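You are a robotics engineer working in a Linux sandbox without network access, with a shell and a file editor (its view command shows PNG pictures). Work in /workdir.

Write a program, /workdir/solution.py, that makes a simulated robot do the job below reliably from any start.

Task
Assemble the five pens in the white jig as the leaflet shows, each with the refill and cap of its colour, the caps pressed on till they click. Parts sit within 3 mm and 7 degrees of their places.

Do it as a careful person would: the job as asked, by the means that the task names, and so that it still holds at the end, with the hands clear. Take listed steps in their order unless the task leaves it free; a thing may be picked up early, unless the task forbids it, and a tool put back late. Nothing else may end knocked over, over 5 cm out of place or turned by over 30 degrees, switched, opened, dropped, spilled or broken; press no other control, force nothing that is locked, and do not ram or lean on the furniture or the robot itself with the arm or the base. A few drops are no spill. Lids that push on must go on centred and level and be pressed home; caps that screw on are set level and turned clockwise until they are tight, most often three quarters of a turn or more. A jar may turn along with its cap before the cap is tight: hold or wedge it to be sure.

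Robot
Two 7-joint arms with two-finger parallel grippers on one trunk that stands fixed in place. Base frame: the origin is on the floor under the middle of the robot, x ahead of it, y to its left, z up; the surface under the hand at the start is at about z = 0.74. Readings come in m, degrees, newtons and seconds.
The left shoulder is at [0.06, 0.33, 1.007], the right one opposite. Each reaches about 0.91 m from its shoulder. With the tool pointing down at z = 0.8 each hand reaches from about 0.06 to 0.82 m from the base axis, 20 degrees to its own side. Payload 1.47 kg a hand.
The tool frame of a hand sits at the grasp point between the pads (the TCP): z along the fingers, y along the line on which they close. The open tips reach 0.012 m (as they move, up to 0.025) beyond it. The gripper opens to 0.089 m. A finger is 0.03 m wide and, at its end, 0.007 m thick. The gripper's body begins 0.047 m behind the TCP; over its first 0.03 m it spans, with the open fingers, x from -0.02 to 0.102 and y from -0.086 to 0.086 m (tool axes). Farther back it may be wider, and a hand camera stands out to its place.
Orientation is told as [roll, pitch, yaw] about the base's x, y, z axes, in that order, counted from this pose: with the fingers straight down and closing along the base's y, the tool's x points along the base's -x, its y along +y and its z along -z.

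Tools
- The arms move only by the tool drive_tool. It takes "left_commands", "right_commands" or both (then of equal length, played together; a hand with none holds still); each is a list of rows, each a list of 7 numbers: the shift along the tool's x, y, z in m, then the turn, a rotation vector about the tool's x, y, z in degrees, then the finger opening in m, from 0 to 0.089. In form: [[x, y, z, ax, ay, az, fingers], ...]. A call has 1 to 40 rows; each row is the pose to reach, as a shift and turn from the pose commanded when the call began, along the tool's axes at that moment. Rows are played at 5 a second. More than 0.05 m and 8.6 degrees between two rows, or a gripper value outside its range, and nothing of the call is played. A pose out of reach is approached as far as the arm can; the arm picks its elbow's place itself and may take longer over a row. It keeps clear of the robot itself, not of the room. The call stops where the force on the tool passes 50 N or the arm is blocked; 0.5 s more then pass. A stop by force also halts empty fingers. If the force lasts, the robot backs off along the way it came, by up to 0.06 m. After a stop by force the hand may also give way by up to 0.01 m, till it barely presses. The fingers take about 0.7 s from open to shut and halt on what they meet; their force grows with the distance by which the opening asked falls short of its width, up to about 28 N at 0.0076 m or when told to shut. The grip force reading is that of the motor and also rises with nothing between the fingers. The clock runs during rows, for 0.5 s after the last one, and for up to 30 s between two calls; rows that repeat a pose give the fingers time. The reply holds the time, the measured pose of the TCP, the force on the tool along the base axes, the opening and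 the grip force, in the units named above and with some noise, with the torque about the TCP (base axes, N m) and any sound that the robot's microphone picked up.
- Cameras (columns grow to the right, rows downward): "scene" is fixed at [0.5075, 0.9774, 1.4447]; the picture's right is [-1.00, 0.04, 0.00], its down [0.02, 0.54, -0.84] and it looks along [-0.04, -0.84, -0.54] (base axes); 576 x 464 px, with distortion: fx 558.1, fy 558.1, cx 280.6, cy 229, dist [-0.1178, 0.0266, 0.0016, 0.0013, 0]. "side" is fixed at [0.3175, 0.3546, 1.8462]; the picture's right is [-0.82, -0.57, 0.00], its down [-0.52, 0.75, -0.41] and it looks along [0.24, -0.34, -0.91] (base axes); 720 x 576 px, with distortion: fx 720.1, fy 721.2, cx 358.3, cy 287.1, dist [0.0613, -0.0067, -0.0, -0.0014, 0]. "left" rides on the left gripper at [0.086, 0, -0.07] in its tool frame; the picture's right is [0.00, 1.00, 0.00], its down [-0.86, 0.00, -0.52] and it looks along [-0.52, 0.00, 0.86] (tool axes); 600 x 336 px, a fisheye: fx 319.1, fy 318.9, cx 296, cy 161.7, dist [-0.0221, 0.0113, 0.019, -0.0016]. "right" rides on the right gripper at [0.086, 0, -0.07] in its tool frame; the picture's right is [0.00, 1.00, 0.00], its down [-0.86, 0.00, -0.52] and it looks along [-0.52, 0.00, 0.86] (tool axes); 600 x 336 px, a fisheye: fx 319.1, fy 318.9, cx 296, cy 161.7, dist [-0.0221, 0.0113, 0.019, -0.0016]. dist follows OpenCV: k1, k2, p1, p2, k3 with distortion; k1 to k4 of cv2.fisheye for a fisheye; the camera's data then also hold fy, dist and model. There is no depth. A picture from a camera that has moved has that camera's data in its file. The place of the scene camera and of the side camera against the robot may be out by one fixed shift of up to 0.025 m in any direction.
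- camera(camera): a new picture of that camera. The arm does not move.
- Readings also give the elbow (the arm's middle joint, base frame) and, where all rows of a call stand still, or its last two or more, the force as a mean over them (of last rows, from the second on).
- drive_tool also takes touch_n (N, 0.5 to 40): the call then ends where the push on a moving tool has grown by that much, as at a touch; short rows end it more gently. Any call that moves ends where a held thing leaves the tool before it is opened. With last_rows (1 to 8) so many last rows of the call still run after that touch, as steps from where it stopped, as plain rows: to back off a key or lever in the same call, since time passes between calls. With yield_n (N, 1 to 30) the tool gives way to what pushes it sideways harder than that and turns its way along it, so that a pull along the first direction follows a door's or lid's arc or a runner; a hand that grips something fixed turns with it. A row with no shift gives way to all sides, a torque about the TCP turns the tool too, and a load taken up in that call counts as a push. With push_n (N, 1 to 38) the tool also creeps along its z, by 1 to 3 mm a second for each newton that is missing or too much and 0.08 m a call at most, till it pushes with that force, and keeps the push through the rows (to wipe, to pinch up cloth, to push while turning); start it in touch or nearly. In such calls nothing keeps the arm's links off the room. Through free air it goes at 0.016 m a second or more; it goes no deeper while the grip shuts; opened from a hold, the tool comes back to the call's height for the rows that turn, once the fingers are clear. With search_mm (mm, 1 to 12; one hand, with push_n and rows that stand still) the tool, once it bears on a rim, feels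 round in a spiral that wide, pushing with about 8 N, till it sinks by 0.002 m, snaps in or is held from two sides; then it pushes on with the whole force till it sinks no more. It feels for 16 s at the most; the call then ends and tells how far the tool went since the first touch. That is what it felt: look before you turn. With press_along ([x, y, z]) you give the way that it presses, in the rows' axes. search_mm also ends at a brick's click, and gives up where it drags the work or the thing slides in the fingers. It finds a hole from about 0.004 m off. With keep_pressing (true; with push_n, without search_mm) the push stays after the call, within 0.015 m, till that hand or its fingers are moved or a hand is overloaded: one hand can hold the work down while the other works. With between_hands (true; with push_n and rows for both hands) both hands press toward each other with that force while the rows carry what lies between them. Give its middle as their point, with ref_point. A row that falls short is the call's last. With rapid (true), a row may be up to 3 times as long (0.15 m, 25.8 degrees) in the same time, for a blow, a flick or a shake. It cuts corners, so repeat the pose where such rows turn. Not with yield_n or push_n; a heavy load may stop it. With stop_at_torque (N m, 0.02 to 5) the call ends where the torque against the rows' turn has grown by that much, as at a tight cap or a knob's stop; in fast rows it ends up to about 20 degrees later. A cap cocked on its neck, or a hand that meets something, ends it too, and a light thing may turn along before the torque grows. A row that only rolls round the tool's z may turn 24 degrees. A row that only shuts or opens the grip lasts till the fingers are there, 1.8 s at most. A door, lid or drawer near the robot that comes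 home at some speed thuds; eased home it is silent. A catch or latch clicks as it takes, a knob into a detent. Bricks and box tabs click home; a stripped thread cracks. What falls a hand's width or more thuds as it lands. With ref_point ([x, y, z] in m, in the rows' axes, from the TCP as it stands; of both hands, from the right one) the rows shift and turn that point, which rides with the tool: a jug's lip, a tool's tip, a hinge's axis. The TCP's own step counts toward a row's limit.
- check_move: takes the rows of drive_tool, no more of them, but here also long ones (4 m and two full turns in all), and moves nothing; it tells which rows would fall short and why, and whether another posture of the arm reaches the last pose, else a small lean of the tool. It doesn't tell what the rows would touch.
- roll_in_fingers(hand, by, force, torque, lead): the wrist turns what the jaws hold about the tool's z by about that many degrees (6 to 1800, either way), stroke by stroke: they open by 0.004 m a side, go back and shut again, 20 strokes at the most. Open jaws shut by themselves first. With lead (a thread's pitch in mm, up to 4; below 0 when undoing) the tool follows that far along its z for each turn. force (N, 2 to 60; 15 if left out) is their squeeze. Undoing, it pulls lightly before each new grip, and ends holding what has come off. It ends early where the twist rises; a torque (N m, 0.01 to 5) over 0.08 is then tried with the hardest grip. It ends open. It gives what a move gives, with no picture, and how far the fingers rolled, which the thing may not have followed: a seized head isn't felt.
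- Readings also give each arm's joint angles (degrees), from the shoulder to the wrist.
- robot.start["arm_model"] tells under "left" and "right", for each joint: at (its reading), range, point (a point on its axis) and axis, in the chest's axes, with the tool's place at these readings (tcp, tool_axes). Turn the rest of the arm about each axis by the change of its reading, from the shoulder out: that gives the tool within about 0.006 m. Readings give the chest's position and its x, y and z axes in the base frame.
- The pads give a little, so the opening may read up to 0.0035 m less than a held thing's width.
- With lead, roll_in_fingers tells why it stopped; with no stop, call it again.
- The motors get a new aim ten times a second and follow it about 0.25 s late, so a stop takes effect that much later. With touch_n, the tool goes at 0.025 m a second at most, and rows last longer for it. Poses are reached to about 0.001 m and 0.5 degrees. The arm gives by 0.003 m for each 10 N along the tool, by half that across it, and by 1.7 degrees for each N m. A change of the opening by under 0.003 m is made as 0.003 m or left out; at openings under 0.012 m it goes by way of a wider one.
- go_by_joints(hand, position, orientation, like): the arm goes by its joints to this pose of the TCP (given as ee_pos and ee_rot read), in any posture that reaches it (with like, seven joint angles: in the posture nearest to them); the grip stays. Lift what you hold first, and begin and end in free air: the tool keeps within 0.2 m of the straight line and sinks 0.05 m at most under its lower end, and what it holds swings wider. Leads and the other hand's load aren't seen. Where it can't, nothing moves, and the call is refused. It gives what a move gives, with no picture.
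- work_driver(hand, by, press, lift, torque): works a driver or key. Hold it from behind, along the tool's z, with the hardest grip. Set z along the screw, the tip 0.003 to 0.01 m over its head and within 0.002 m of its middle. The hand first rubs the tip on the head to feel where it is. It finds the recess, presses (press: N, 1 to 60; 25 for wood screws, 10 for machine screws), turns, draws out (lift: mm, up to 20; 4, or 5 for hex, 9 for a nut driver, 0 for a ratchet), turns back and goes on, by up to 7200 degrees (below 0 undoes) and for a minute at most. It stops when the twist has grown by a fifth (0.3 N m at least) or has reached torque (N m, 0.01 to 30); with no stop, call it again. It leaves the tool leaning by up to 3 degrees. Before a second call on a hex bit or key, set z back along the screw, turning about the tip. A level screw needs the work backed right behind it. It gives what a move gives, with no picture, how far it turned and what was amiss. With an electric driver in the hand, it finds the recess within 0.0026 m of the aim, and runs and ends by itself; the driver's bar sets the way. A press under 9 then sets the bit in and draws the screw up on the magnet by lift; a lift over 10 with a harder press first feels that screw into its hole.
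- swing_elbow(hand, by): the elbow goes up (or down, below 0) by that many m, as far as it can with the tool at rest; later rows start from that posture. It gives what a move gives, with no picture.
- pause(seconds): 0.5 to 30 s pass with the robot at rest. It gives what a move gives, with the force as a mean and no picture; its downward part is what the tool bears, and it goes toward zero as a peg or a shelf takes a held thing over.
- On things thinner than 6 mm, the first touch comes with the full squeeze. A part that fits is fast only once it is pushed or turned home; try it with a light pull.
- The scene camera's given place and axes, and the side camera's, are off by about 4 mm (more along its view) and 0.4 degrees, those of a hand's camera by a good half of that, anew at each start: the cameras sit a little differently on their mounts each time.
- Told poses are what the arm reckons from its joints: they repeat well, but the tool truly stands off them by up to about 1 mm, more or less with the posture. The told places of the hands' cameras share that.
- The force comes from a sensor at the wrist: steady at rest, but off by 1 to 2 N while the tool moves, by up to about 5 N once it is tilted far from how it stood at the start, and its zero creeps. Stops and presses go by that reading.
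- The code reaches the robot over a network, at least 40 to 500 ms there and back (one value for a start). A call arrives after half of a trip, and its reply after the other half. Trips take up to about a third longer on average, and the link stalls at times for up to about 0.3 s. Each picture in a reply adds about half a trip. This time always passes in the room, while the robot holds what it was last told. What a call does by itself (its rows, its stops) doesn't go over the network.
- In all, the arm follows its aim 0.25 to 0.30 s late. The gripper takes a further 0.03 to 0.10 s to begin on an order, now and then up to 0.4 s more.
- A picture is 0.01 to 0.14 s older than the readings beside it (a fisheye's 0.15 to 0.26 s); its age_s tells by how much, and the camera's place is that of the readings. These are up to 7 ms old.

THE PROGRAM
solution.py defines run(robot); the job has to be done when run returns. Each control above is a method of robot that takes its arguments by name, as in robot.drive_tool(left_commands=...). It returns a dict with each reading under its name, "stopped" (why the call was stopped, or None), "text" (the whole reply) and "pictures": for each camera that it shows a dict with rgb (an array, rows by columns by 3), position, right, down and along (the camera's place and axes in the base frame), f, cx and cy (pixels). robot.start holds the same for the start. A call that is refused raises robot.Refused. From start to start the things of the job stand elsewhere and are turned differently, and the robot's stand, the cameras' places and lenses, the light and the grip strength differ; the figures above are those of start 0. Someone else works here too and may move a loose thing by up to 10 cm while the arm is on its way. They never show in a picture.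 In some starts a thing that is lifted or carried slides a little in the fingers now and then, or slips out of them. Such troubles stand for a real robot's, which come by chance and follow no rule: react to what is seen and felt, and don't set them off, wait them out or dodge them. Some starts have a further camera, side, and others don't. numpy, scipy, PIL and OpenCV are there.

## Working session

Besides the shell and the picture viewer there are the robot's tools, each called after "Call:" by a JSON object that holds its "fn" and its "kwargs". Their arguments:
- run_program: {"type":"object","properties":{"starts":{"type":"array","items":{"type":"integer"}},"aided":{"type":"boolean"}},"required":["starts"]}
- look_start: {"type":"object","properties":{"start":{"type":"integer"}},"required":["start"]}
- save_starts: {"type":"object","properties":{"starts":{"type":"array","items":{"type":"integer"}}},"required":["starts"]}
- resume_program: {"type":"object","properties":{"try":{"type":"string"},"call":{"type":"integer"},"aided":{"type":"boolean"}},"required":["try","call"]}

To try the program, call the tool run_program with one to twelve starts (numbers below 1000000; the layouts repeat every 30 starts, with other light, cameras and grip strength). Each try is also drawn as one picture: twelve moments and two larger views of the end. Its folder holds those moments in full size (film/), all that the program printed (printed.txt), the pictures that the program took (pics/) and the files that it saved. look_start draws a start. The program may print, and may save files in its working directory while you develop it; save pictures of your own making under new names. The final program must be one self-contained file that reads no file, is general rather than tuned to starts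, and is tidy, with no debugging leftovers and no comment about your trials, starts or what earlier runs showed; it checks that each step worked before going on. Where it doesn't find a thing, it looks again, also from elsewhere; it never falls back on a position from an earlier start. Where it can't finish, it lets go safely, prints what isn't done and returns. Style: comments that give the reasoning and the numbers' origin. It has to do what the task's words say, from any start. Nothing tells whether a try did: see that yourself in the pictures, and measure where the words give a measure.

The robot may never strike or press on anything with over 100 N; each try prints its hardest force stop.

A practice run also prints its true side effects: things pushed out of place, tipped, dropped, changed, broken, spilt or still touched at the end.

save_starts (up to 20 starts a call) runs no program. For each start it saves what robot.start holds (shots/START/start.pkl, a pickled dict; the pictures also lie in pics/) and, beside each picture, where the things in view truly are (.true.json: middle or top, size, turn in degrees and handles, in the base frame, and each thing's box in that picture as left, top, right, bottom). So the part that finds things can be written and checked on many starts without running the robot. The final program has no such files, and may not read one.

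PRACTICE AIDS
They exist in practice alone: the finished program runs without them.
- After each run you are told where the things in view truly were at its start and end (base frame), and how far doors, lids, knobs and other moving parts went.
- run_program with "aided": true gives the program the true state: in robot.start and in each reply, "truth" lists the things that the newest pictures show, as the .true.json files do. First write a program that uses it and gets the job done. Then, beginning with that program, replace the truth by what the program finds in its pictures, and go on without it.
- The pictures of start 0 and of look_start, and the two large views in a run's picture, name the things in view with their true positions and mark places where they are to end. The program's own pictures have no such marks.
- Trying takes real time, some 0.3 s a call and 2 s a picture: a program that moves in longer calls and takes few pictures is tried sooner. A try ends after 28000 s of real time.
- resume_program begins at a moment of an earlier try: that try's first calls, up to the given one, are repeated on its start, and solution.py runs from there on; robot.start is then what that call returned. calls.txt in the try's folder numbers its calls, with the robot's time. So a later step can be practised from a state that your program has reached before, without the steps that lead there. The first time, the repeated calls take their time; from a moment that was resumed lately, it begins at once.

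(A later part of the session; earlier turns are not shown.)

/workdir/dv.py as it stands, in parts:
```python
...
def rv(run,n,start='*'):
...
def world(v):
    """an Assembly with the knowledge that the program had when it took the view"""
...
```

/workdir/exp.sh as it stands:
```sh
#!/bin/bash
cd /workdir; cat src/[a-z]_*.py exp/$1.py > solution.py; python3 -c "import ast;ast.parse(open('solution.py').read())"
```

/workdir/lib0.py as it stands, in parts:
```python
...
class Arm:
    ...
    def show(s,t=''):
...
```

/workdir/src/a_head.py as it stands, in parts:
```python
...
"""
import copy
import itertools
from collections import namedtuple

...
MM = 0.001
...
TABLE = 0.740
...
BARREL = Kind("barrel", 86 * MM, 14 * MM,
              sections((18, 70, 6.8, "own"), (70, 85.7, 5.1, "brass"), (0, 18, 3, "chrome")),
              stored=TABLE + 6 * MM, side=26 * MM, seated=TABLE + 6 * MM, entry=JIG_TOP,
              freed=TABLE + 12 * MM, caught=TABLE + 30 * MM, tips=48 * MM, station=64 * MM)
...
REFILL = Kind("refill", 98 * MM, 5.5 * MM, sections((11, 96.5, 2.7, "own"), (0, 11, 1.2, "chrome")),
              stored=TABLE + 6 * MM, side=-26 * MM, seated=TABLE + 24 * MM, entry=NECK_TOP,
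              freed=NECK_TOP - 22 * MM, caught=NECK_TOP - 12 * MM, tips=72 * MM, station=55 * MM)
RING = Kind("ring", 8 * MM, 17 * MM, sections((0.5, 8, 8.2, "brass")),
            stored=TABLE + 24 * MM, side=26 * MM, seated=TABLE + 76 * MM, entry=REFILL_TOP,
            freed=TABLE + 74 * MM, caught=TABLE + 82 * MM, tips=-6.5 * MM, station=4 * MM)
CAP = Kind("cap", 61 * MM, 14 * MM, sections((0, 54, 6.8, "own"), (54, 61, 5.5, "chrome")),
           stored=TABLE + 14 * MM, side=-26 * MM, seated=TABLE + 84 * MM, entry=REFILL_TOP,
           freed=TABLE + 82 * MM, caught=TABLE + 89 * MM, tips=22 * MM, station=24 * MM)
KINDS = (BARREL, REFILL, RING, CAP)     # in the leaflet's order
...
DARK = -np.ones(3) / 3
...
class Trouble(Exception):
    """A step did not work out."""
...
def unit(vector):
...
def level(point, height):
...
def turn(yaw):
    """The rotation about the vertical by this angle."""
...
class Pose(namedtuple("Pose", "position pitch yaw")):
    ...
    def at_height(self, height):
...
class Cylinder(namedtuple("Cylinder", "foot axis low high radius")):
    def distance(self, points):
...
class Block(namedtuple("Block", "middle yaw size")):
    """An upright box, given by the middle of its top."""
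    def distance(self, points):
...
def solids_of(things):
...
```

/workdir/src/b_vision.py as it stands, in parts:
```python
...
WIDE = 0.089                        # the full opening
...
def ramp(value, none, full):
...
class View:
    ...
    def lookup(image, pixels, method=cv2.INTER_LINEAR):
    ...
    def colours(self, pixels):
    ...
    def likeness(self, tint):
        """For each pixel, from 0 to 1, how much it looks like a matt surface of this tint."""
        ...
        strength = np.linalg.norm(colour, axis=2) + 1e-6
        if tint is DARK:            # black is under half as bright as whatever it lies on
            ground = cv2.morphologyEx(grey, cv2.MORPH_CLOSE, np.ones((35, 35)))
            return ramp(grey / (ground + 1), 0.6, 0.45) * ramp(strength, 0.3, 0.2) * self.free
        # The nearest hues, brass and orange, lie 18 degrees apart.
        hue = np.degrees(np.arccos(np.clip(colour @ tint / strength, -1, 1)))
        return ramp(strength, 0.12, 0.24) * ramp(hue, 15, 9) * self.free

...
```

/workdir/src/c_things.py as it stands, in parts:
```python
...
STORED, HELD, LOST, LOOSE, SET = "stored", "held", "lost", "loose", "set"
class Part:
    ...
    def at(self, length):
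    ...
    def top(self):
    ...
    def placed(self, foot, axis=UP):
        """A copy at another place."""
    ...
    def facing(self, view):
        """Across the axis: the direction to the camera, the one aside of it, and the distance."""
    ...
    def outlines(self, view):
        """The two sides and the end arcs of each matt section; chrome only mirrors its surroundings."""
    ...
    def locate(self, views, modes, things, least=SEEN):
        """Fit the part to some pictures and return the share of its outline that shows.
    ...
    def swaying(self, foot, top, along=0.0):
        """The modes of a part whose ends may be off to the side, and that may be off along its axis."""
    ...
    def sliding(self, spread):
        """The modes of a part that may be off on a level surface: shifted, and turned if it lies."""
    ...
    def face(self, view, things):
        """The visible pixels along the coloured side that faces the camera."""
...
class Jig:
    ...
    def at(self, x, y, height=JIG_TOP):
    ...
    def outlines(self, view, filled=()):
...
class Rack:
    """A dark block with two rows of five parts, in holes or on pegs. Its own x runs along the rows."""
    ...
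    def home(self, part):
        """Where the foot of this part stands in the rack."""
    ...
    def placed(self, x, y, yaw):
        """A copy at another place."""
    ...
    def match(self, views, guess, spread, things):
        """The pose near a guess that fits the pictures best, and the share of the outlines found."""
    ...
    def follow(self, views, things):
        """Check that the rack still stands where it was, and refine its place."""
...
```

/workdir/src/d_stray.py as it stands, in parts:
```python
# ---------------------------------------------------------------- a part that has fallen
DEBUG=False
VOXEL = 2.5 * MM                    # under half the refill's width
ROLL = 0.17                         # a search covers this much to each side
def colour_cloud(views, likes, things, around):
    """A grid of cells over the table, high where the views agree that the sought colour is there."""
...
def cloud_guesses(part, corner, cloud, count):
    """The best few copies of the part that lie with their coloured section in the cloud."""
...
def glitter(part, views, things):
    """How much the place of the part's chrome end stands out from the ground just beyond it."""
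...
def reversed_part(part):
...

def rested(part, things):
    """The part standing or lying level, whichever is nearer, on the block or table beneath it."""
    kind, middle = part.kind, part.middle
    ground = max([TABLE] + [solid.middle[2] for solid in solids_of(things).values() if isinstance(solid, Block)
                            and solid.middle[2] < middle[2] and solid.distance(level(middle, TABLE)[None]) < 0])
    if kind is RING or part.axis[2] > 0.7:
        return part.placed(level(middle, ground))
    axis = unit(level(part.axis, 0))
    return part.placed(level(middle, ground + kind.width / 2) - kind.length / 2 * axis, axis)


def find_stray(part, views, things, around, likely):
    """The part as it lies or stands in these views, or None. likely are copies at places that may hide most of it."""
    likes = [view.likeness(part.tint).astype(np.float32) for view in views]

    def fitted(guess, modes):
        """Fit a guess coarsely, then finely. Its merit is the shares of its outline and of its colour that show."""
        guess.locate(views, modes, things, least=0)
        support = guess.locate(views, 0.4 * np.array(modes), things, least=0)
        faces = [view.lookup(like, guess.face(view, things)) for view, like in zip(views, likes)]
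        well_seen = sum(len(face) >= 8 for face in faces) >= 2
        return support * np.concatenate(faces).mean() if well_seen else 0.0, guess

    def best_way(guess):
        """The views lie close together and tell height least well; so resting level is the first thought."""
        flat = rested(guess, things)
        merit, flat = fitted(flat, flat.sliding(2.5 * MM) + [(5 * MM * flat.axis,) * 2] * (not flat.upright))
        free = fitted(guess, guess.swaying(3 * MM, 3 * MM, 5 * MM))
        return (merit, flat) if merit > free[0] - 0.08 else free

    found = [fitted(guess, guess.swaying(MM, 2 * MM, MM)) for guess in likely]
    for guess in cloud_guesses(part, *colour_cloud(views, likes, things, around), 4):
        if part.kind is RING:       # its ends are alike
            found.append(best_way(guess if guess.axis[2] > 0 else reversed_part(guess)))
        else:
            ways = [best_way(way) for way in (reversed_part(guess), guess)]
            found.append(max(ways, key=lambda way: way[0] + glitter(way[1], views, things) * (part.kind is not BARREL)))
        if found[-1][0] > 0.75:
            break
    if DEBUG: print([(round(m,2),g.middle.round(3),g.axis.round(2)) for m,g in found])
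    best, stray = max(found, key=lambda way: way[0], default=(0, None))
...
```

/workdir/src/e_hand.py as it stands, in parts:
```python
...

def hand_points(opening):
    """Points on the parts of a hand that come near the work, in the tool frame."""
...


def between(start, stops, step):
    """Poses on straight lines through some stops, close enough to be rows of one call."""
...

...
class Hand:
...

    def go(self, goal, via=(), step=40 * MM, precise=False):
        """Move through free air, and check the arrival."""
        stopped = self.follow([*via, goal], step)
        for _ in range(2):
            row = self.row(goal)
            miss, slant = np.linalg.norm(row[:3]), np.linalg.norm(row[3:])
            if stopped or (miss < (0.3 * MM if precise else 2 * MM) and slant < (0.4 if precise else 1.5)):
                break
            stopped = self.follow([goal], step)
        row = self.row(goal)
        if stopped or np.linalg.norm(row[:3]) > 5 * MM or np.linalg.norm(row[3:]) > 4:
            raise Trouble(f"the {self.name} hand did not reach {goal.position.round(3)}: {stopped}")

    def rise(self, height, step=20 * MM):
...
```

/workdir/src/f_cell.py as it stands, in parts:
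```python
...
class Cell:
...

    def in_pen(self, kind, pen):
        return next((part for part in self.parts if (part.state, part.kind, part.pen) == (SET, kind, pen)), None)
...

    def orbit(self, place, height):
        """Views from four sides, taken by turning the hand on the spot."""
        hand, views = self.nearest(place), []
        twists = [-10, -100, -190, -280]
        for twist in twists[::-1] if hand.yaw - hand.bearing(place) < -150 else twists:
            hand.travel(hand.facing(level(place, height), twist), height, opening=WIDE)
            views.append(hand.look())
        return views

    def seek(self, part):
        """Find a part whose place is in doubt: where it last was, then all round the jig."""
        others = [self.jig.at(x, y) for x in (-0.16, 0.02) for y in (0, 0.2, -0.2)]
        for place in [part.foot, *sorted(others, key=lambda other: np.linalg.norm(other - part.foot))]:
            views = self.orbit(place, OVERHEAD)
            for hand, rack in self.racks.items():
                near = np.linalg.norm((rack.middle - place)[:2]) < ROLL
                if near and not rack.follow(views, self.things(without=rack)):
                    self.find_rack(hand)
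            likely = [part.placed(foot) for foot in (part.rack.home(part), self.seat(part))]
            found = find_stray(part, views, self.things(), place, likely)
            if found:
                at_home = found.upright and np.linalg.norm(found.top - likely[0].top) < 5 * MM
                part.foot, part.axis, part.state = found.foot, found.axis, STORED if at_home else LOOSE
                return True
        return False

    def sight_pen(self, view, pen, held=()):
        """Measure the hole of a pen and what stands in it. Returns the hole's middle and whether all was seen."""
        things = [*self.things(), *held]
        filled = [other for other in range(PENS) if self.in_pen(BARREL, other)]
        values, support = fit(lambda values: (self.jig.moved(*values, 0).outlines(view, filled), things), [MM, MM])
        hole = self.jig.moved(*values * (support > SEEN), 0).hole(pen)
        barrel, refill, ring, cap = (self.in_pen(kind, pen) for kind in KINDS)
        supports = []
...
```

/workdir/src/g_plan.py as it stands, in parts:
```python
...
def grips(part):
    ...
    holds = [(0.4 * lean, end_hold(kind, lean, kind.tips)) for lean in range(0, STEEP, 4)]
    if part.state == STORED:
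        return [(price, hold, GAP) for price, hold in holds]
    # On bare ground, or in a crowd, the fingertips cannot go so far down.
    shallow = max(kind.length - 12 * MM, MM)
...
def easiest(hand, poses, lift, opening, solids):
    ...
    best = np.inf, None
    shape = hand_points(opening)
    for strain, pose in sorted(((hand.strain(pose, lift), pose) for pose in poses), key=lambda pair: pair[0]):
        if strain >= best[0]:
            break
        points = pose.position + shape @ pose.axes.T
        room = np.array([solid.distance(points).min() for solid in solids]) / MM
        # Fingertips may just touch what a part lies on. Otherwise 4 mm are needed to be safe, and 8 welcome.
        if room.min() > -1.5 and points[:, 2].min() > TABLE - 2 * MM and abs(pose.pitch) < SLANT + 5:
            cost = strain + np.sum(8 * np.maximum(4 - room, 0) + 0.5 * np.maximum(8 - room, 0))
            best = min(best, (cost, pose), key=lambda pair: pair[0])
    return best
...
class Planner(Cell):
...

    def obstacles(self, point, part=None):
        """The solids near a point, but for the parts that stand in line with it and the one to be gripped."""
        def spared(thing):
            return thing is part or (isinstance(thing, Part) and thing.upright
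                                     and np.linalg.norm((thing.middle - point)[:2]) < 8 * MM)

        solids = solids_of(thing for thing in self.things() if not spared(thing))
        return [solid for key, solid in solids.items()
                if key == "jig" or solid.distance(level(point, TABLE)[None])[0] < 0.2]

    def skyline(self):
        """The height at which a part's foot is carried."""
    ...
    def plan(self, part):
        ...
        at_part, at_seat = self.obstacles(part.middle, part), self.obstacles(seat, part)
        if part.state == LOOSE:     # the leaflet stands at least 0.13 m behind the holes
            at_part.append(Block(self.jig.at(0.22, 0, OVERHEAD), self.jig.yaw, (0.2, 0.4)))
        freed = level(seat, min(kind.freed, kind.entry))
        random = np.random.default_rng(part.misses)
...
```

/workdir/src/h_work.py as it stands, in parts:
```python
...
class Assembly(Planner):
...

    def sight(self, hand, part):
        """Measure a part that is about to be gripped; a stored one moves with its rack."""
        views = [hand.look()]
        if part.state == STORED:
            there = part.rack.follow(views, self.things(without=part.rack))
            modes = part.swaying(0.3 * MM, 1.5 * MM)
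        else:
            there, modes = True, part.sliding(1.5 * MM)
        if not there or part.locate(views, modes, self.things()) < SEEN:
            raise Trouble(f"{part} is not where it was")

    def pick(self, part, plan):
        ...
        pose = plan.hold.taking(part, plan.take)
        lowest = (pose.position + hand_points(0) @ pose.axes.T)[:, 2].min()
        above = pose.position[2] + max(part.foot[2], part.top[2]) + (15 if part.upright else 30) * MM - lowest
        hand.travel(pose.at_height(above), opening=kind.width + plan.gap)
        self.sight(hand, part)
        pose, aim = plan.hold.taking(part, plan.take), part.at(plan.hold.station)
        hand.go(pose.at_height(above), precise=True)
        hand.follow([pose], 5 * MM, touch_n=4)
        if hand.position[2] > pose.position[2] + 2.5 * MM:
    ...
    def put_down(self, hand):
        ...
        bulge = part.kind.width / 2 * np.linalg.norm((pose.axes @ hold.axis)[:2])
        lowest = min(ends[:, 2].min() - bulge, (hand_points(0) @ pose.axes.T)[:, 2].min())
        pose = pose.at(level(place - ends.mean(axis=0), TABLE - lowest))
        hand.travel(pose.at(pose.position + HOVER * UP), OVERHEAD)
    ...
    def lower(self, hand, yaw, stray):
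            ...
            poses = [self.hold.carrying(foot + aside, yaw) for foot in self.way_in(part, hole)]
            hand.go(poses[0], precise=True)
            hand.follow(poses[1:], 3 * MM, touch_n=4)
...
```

View /workdir/runs/019_start4/film.png

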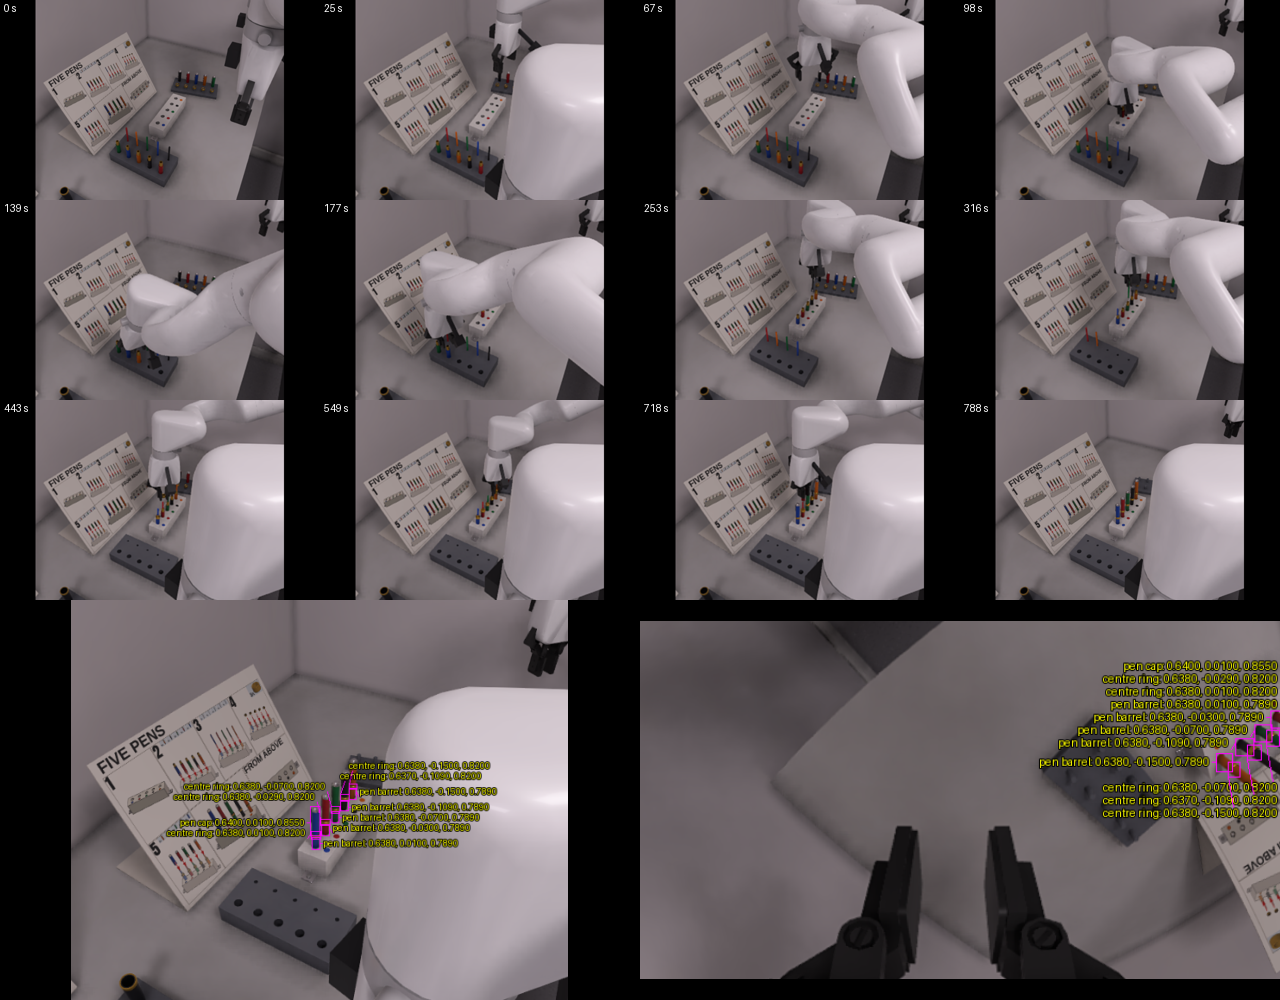

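```bash
cd /workdir && python3 - <<'EOF'
import re
def sub(p,a,b):
    s=open(p).read(); assert s.count(a)==1,(p,a,s.count(a)); open(p,'w').write(s.replace(a,b))
# ---- hand
sub('src/e_hand.py','''    def go(self, goal, via=(), step=40 * MM, precise=False):
        """Move through free air, and check the arrival."""
        stopped = self.follow([*via, goal], step)
        for _ in range(2):
            row = self.row(goal)
            miss, slant = np.linalg.norm(row[:3]), np.linalg.norm(row[3:])
            if stopped or (miss < (0.3 * MM if precise else 2 * MM) and slant < (0.4 if precise else 1.5)):
                break
            stopped = self.follow([goal], step)
        row = self.row(goal)
        if stopped or np.linalg.norm(row[:3]) > 5 * MM or np.linalg.norm(row[3:]) > 4:
            raise Trouble(f"the {self.name} hand did not reach {goal.position.round(3)}: {stopped}")
''','''    def miss(self, goal):
        """How far the tool is off a pose, in units of the arm's accuracy of 1 mm and 0.5 degrees."""
        row = self.row(goal)
        return max(np.linalg.norm(row[:3]) / MM, np.linalg.norm(row[3:]) / 0.5)

    def go(self, goal, via=(), step=40 * MM):
        """Move through free air, and check the arrival."""
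        stopped = self.follow([*via, goal], step)
        for _ in range(2):
            if not stopped and self.miss(goal) > 2:
                stopped = self.follow([goal], step)
        if stopped or self.miss(goal) > 6:
            raise Trouble(f"the {self.name} hand did not reach {goal.position.round(3)}: {stopped}")
''')
sub('src/e_hand.py','''def between(start''','''def room(pose, opening, solids):
    """The hand's distance from each of some solids in this pose."""
    points = pose.position + hand_points(opening) @ pose.axes.T
    return np.array([solid.distance(points).min() for solid in solids])


def lowest(pose):
    """The height of the hand's lowest point in this pose."""
    return (pose.position + hand_points(0) @ pose.axes.T)[:, 2].min()


def between(start''')
sub('src/e_hand.py','def hand_points(opening):','@functools.lru_cache\ndef hand_points(opening):')
sub('src/a_head.py','import copy\n','import copy\nimport functools\n')
# ---- plan
sub('src/g_plan.py','''    shape = hand_points(opening)
''','')
sub('src/g_plan.py','''        points = pose.position + shape @ pose.axes.T
        room = np.array([solid.distance(points).min() for solid in solids]) / MM
        # Fingertips may just touch what a part lies on. Otherwise 4 mm are needed to be safe, and 8 welcome.
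        if room.min() > -1.5 and points[:, 2].min() > TABLE - 2 * MM and abs(pose.pitch) < SLANT + 5:
            cost = strain + np.sum(8 * np.maximum(4 - room, 0) + 0.5 * np.maximum(8 - room, 0))
''','''        gaps = room(pose, opening, solids) / MM
        # Fingertips may just touch what a part lies on. Otherwise 4 mm are needed to be safe, and 8 welcome.
        if gaps.min() > -1.5 and lowest(pose) > TABLE - 2 * MM and abs(pose.pitch) < SLANT + 5:
            cost = strain + np.sum(8 * np.maximum(4 - gaps, 0) + 0.5 * np.maximum(8 - gaps, 0))
''')
s=open('src/g_plan.py').read(); a=s.index('    def obstacles'); b=s.index('    def skyline'); open('src/g_plan.py','w').write(s[:a]+s[b:])
sub('src/g_plan.py','''        if part.state == LOOSE:     # the leaflet stands at least 0.13 m behind the holes
            at_part.append(Block(self.jig.at(0.22, 0, OVERHEAD), self.jig.yaw, (0.2, 0.4)))
''','')
# ---- cell
sub('src/f_cell.py','''    def in_pen(self''','''    def obstacles(self, point, part=None):
        """The solids near a point, but for the parts that stand in line with it and the one to be gripped."""
        def spared(thing):
            return thing is part or (isinstance(thing, Part) and thing.upright
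                                     and np.linalg.norm((thing.middle - point)[:2]) < 8 * MM)

        solids = solids_of(thing for thing in self.things() if not spared(thing)).values()
        leaflet = Block(self.jig.at(0.23, 0, OVERHEAD), self.jig.yaw, (0.2, 0.4))       # from 0.13 m behind the holes
        return [leaflet, *(solid for solid in solids if solid.distance(level(point, TABLE)[None])[0] < 0.2)]

    def in_pen(self''')
s=open('src/f_cell.py').read(); a=s.index('    def orbit'); b=s.index('    def sight_pen')
open('src/f_cell.py','w').write(s[:a]+'''    def orbit(self, place, height):
        """Views from four sides, by turning the hand on the spot, from this height or as low as there is room."""
        hand, solids, views = self.nearest(place), self.obstacles(place), []
        twists = [-10, -100, -190, -280]
        for twist in twists[::-1] if hand.yaw - hand.bearing(place) < -150 else twists:
            poses = (hand.facing(level(place, height + lift), twist) for lift in np.arange(0, 0.3, 5 * MM))
            hand.travel(next(pose for pose in poses if room(pose, WIDE, solids).min() > 12 * MM), opening=WIDE)
            views.append(hand.look())
        return views

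    def close_views(self, part):
        """From 55 mm above a part the cameras still take in the whole of it."""
        return self.orbit(part.middle, max(part.foot[2], part.top[2]) + 55 * MM)

    def seek(self, part):
        """Find a part whose place is in doubt: where it last was, then all round the jig."""
        others = [self.jig.at(x, y) for x in (-0.16, 0.02) for y in (0, 0.2, -0.2)]
        for place in [part.foot, *sorted(others, key=lambda other: np.linalg.norm(other - part.foot))]:
            views = self.orbit(place, OVERHEAD)
            for hand, rack in self.racks.items():
                near = np.linalg.norm((rack.middle - place)[:2]) < ROLL
                if near and not rack.follow(views, self.things(without=rack)):
                    self.find_rack(hand)
            likely = [part.placed(foot) for foot in (part.rack.home(part), self.seat(part))]
            for guess in find_strays(part, views, self.things(), place, likely, SEEN / 2)[:2]:
                views = self.close_views(guess)
                for found in find_strays(part, views, self.things(), guess.middle, likely, SEEN)[:1]:
                    at_home = found.upright and np.linalg.norm(found.top - likely[0].top) < 5 * MM
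                    part.foot, part.axis, part.state = found.foot, found.axis, STORED if at_home else LOOSE
                    return True
        return False

'''+s[b:])
# ---- stray
s=open('src/d_stray.py').read().replace('DEBUG=False\n',''); a=s.index('def rested')
open('src/d_stray.py','w').write(s[:a]+'''def rested(part, things):
    """The ways in which a part like this one stands or lies level on the block or table beneath it."""
    kind, middle = part.kind, part.middle
    ground = max([TABLE] + [solid.middle[2] for solid in solids_of(things).values() if isinstance(solid, Block)
                            and solid.middle[2] < middle[2] and solid.distance(level(middle, TABLE)[None]) < 0])
    axis = unit(level(part.axis, 0))
    standing = part.placed(level(middle, ground))
    lying = part.placed(level(middle, ground + kind.width / 2) - kind.length / 2 * axis, axis)
    return [standing, lying] if kind is RING else [standing if part.axis[2] > 0.7 else lying]


def find_strays(part, views, things, around, likely, least):
    """Copies of the part where these views show it with at least this merit, the best first.

    likely are copies at places that may hide most of it.
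    """
    likes = [view.likeness(part.tint).astype(np.float32) for view in views]

    def fitted(guess, modes, handicap=0.0):
        """Fit a guess coarsely, then finely. Its merit is the shares of its outline and of its colour that show."""
        guess.locate(views, modes, things, least=0)
        support = guess.locate(views, 0.4 * np.array(modes), things, least=0)
        faces = [view.lookup(like, guess.face(view, things)) for view, like in zip(views, likes)]
        well_seen = sum(len(face) >= 8 for face in faces) >= 2
        return support * np.concatenate(faces).mean() - handicap if well_seen else 0.0, guess

    def best_way(guess):
        """Views from above tell height least well; so resting level is the first thought."""
        ways = [fitted(flat, flat.sliding(2.5 * MM) + [(5 * MM * flat.axis,) * 2] * (not flat.upright))
                for flat in rested(guess, things)]
        return max(*ways, fitted(guess, guess.swaying(3 * MM, 3 * MM, 5 * MM), 0.1), key=lambda way: way[0])

    found = [fitted(guess, guess.swaying(MM, 2 * MM, MM)) for guess in likely]
    for guess in cloud_guesses(part, *colour_cloud(views, likes, things, around), 4):
        if part.kind is RING:       # its ends are alike
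            found.append(best_way(guess if guess.axis[2] > 0 else reversed_part(guess)))
        else:
            ways = [best_way(way) for way in (reversed_part(guess), guess)]
            found.append(max(ways, key=lambda way: way[0] + glitter(way[1], views, things) * (part.kind is not BARREL)))
        if found[-1][0] > 0.8:
            break
    return [stray for merit, stray in sorted(found, key=lambda way: -way[0]) if merit > least]


''')
# ---- work
sub('src/h_work.py','''    def sight(self, hand, part):
        """Measure a part that is about to be gripped; a stored one moves with its rack."""
        views = [hand.look()]
        if part.state == STORED:
            there = part.rack.follow(views, self.things(without=part.rack))
            modes = part.swaying(0.3 * MM, 1.5 * MM)
        else:
            there, modes = True, part.sliding(1.5 * MM)
        if not there or part.locate(views, modes, self.things()) < SEEN:
            raise Trouble(f"{part} is not where it was")
''','''    def sight(self, view, part):
        """Measure a part that is about to be gripped."""
        modes = part.sliding(1.5 * MM) if part.state == LOOSE else part.swaying(0.5 * MM, 1.5 * MM)
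        if part.locate([view], modes, self.things()) < SEEN:
            raise Trouble(f"{part} is not where it was")
''')
sub('src/h_work.py','''        lowest = (pose.position + hand_points(0) @ pose.axes.T)[:, 2].min()
        above = pose.position[2] + max(part.foot[2], part.top[2]) + (15 if part.upright else 30) * MM - lowest
        hand.travel(pose.at_height(above), opening=kind.width + plan.gap)
        self.sight(hand, part)
        pose, aim = plan.hold.taking(part, plan.take), part.at(plan.hold.station)
        hand.go(pose.at_height(above), precise=True)
''','''        above = pose.position[2] + max(part.foot[2], part.top[2]) + (15 if part.upright else 30) * MM - lowest(pose)
        hand.travel(pose.at_height(above), opening=kind.width + plan.gap)
        view = hand.look()
        if part.state == STORED and not part.rack.follow([view], self.things(without=part.rack)):
            raise Trouble(f"{part.rack.name} is not where it was")
        self.sight(view, part)
        pose, aim = plan.hold.taking(part, plan.take), part.at(plan.hold.station)
        hand.go(pose.at_height(above))
''')
sub('src/h_work.py','            self.sight(hand, part)','            self.sight(hand.look(), part)')
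sub('src/h_work.py','''        lowest = min(ends[:, 2].min() - bulge, (hand_points(0) @ pose.axes.T)[:, 2].min())
        pose = pose.at(level(place - ends.mean(axis=0), TABLE - lowest))''','''        below = min(ends[:, 2].min() - bulge, lowest(pose.at_height(0)))
        pose = pose.at(level(place - ends.mean(axis=0), TABLE - below))''')
sub('src/h_work.py','hand.go(poses[0], precise=True)','hand.go(poses[0])')
sub('src/c_things.py','''            if part.state == STORED:
                lines += part.outlines(view)
''','''            if part.state == STORED:                        # a refill leans, so only its lower end tells its place
                ends = [line._replace(points=line.points[:24]) for line in part.outlines(view)[:2]]
                lines += ends if part.kind is REFILL and close else part.outlines(view)
''') if False else None
EOF
cat >> src/z_dev.py <<'EOF'
_fs=find_strays
def find_strays(part,views,things,around,likely,least):
    t=time.process_time(); r=_fs(part,views,things,around,likely,least); _log('strays',views[0].n,[_f(p) for p in r],'(%.1fs)'%(time.process_time()-t)); return r
# forced drops: DROPS = {kind name: how many}
_DROP={}
def _arm(cell,counts):
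    rng=np.random.default_rng(int(abs(cell.link.reading['left_ee_pos'][0])*1e4)+counts.get('seed',0))
    for kind in KINDS:
        for k in rng.permutation(5)[:counts.get(kind.name,0)]: _DROP[kind.name,int(k)]=rng.uniform(0.05,1)
_dr=Hand.drive
def _d(self,rows,**g):
    p=self.held; key=p and (p.kind.name,p.slot)
    if key in _DROP and not g and np.linalg.norm(rows[-1][:2])>0.06:
        k=int(_DROP.pop(key)*(len(rows)-3)); R=[[*map(float,r),0.0 if i<k else 0.032] for i,r in enumerate(rows)]
        self.link.call('drive_tool',**{self.name+'_commands':R}); _log('FORCED DROP',p,k,len(rows)); rows=[[0]*6]
    return _dr(self,rows,**g)
Hand.drive=_d
DROPS={}
_wk=Assembly.work
def _w(self): _arm(self,DROPS); return _wk(self)
Assembly.work=_w
EOF
cat > t20.py <<'EOF'
# support of Rack.follow for wrong guesses
from dv import *
rng=np.random.default_rng(0); out={}
for st in (1,2,3,5):
  for n in (19,27,35,39,43,51,59,63,71,79,83,91,95):
    v=rv(19,n,st); c=world(v); r=c.racks[c.left if v.d['hand']=='left' else c.right]
    if np.linalg.norm((r.middle-v.position)[:2])>0.11 or v.position[2]>0.95: continue
    res=[]
    for k in range(5):
        d=turn(rng.uniform(0,360))[:2,0]*rng.uniform(0.012,0.1) if k else turn(r.yaw)[:2,0]*0.04
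        res.append(round(r.match([v],r.pose+[*d,0 if k==0 else rng.normal()*4],[2*MM,2*MM,1],c.things(without=r))[1],2))
    print(st,n,v.d['hand'],round(r.match([v],r.pose,[2*MM,2*MM,1],c.things(without=r))[1],2),res)
EOF
python3 t20.py
```

```text
1 19 left 0.83 [0.32, 0.08, 0.51, 0.02, 0.05]
1 27 left 0.84 [0.46, 0.31, 0.02, 0.05, 0.01]
1 35 left 0.76 [0.45, 0.08, 0.17, 0.08, 0.06]
1 39 left 0.56 [0.49, 0.04, 0.02, 0.0, 0.04]
1 51 left 0.56 [0.52, 0.0, 0.0, 0.06, 0.0]
1 63 left 0.64 [0.39, 0.07, 0.02, 0.0, 0.0]
1 79 left 0.65 [0.58, 0.02, 0.03, 0.1, 0.0]
1 91 left 0.7 [0.59, 0.04, 0.02, 0.42, 0.09]
2 19 left 0.85 [0.35, 0.28, 0.01, 0.01, 0.31]
2 27 left 0.8 [0.44, 0.01, 0.05, 0.07, 0.07]
2 35 left 0.69 [0.37, 0.08, 0.0, 0.02, 0.03]
2 39 left 0.65 [0.64, 0.01, 0.01, 0.0, 0.03]
2 43 left 0.68 [0.59, 0.01, 0.45, 0.0, 0.03]
2 51 left 0.85 [0.7, 0.19, 0.12, 0.03, 0.08]
2 59 right 0.95 [0.15, 0.0, 0.01, 0.07, 0.13]
2 63 right 0.84 [0.31, 0.05, 0.04, 0.05, 0.04]
2 71 right 0.73 [0.19, 0.04, 0.0, 0.02, 0.02]
2 79 right 0.86 [0.11, 0.28, 0.15, 0.02, 0.01]
3 19 left 0.77 [0.43, 0.24, 0.07, 0.08, 0.02]
3 27 left 0.83 [0.32, 0.12, 0.02, 0.0, 0.08]
3 35 left 0.68 [0.32, 0.05, 0.12, 0.03, 0.07]
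3 39 left 0.83 [0.41, 0.11, 0.07, 0.12, 0.0]
3 43 left 0.9 [0.4, 0.23, 0.09, 0.13, 0.01]
3 51 left 0.88 [0.53, 0.06, 0.0, 0.02, 0.02]
3 59 right 0.99 [0.23, 0.01, 0.0, 0.01, 0.1]
3 63 right 0.97 [0.43, 0.01, 0.0, 0.07, 0.01]
5 19 left 0.75 [0.31, 0.1, 0.2, 0.25, 0.11]
5 27 left 0.77 [0.52, 0.01, 0.04, 0.0, 0.01]
5 35 left 0.85 [0.5, 0.06, 0.03, 0.04, 0.05]
5 39 left 0.51 [0.58, 0.01, 0.11, 0.0, 0.35]
5 51 left 0.5 [0.61, 0.04, 0.12, 0.02, 0.02]
5 63 left 0.57 [0.53, 0.02, 0.07, 0.04, 0.02]
5 83 left 0.57 [0.61, 0.02, 0.02, 0.01, 0.02]
5 95 left 0.59 [0.62, 0.13, 0.01, 0.04, 0.31]
```

```bash
cd /workdir && cat > ed.py <<'EOF'
def sub(p,a,b):
    p='/workdir/src/'+p; s=open(p).read(); assert s.count(a)==1,(p,a,s.count(a)); open(p,'w').write(s.replace(a,b))
def cut(p,a,b,new):
    p='/workdir/src/'+p; s=open(p).read(); i=s.index(a); j=s.index(b,i) if b else len(s); open(p,'w').write(s[:i]+new+s[j:])
EOF
python3 - <<'EOF'
from ed import *
sub('c_things.py','''            if part.state == STORED:
                lines += part.outlines(view)
''','''            if part.state == STORED and part.kind is REFILL:                # it leans, so only its lower half counts
                lines += [side._replace(points=side.points[:len(side.points) // 2]) for side in part.outlines(view)[:2]]
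            elif part.state == STORED:
                lines += part.outlines(view)
''')
EOF
cat > t21.py <<'EOF'
from dv import *
import re
from multiprocessing import Pool
def job(st):
    L=open(f'runs/019_start{st}/log.txt').read().split('\n'); out=[]; k=9; kind=None
    for i,l in enumerate(L):
        m=re.search(r'plan the (\w+) of pen (\d)',l)
        if m: kind=m[1]; pen=int(m[2])-1; k=0
        m=re.search(r'look (\d+) ',l)
        if m and ' follow' in L[i+1] and int(m[1])>17:
            k+=1
            if k>1 or kind=='ring': continue
            v=rv(19,int(m[1]),st); c=world(v); r=c.racks[c.left if v.d['hand']=='left' else c.right]
            s=r.match([v],r.pose,[2*MM,2*MM,1],c.things(without=r))[1] if kind=='refill' else 1
            p=[p for p in c.parts if p.kind.name==kind and p.pen==pen][0]
            p.locate([v],p.swaying(0.5*MM,1.5*MM),c.things())
            f=p.face(v,c.things()); col=chroma(np.median(v.colours(f),axis=0))
            out.append((kind,pen,round(s,2),np.linalg.norm(col),np.degrees(np.arccos(unit(col)@unit(p.tint))),v.lookup(v.likeness(p.tint).astype(np.float32),f).mean(),len(f),st,int(m[1])))
    return out
R=sum(Pool(2).map(job,range(6)),[])
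print(sorted(x[2] for x in R)[:20])
for kind in ('barrel','refill','cap'):
    for pen in range(5):
        a=np.array([x[3:7] for x in R if x[:2]==(kind,pen)]); print(kind,pen,a.min(0).round(2),a.max(0).round(2))
EOF
OMP_NUM_THREADS=1 python3 t21.py
```

```text
[0.55, 0.58, 0.6, 0.6, 0.6, 0.62, 0.62, 0.63, 0.63, 0.63, 0.64, 0.64, 0.65, 0.67, 0.71, 0.73, 0.73, 0.74, 0.76, 0.77]
barrel 0 [ 0.65  0.57  0.97 33.  ] [ 0.76  2.29  0.99 33.  ]
barrel 1 [ 0.74  0.96  0.95 32.  ] [ 0.87  1.63  1.   33.  ]
barrel 2 [ 0.45  1.79  0.91 33.  ] [ 0.49  3.36  0.96 33.  ]
barrel 3 [ 0.03 90.    0.97 32.  ] [ 0.06 90.    0.98 33.  ]
barrel 4 [ 0.76  0.    0.93 32.  ] [ 0.83  1.4   0.98 33.  ]
refill 0 [ 0.62  0.05  0.97 32.  ] [ 0.81  2.06  1.   32.  ]
refill 1 [ 0.83  0.47  1.   32.  ] [ 0.93  1.25  1.   32.  ]
refill 2 [ 0.5   1.26  0.97 32.  ] [ 0.59  2.39  1.   32.  ]
refill 3 [ 0.02 90.    0.9  31.  ] [ 0.05 90.    1.   32.  ]
refill 4 [ 0.8   0.06  0.99 32.  ] [ 0.91  1.36  1.   32.  ]
cap 0 [ 0.63  1.07  1.   40.  ] [ 0.71  2.42  1.   40.  ]
cap 1 [ 0.7   0.63  1.   39.  ] [ 0.8   1.58  1.   40.  ]
cap 2 [ 0.41  0.55  1.   40.  ] [ 0.47  1.78  1.   40.  ]
cap 3 [ 0.04 90.    1.   40.  ] [ 0.05 90.    1.   40.  ]
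cap 4 [ 0.72  0.58  1.   40.  ] [ 0.78  1.29  1.   40.  ]
```

```bash
cd /workdir && python3 - <<'EOF'
from ed import *
sub('h_work.py','''        if part.state == STORED and not part.rack.follow([view], self.things(without=part.rack)):
            raise Trouble(f"{part.rack.name} is not where it was")
        self.sight(view, part)
''','''        if part.state == STORED:
            part.rack.follow([view], self.things(without=part.rack))
        self.sight(view, part)
        # If the rack was moved, a neighbour may stand in the part's place.
        if view.lookup(view.likeness(part.tint), part.face(view, self.things())).mean() < 0.25:
            raise Trouble(f"something else is in the place of {part}")
''')
sub('b_vision.py','''        if tint is DARK:            # black''','''        if tint is DARK:            # black''')
sub('b_vision.py','''        return ramp(strength, 0.12, 0.24) * ramp(hue, 15, 9) * self.free''','''        return np.float32(ramp(strength, 0.12, 0.24) * ramp(hue, 15, 9) * self.free)''')
sub('b_vision.py','''            return ramp(grey / (ground + 1), 0.6, 0.45) * ramp(strength, 0.3, 0.2) * self.free''','''            return np.float32(ramp(grey / (ground + 1), 0.6, 0.45) * ramp(strength, 0.3, 0.2) * self.free)''')
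sub('d_stray.py','view.likeness(part.tint).astype(np.float32)','view.likeness(part.tint)')
EOF
cat > exp/e3.py <<'EOF'
DROPS.update(barrel=1,refill=1,ring=1,cap=1)
def _w2(self):
    r=_w(self)
    for p in self.parts:
        if p.kind is CAP and p.state==SET:
            v=self.close_views(p); _log('FINAL',p.pen,v[0].n)
    return r
Assembly.work=_w2
EOF
./exp.sh e3
```

```text
(no output)
```

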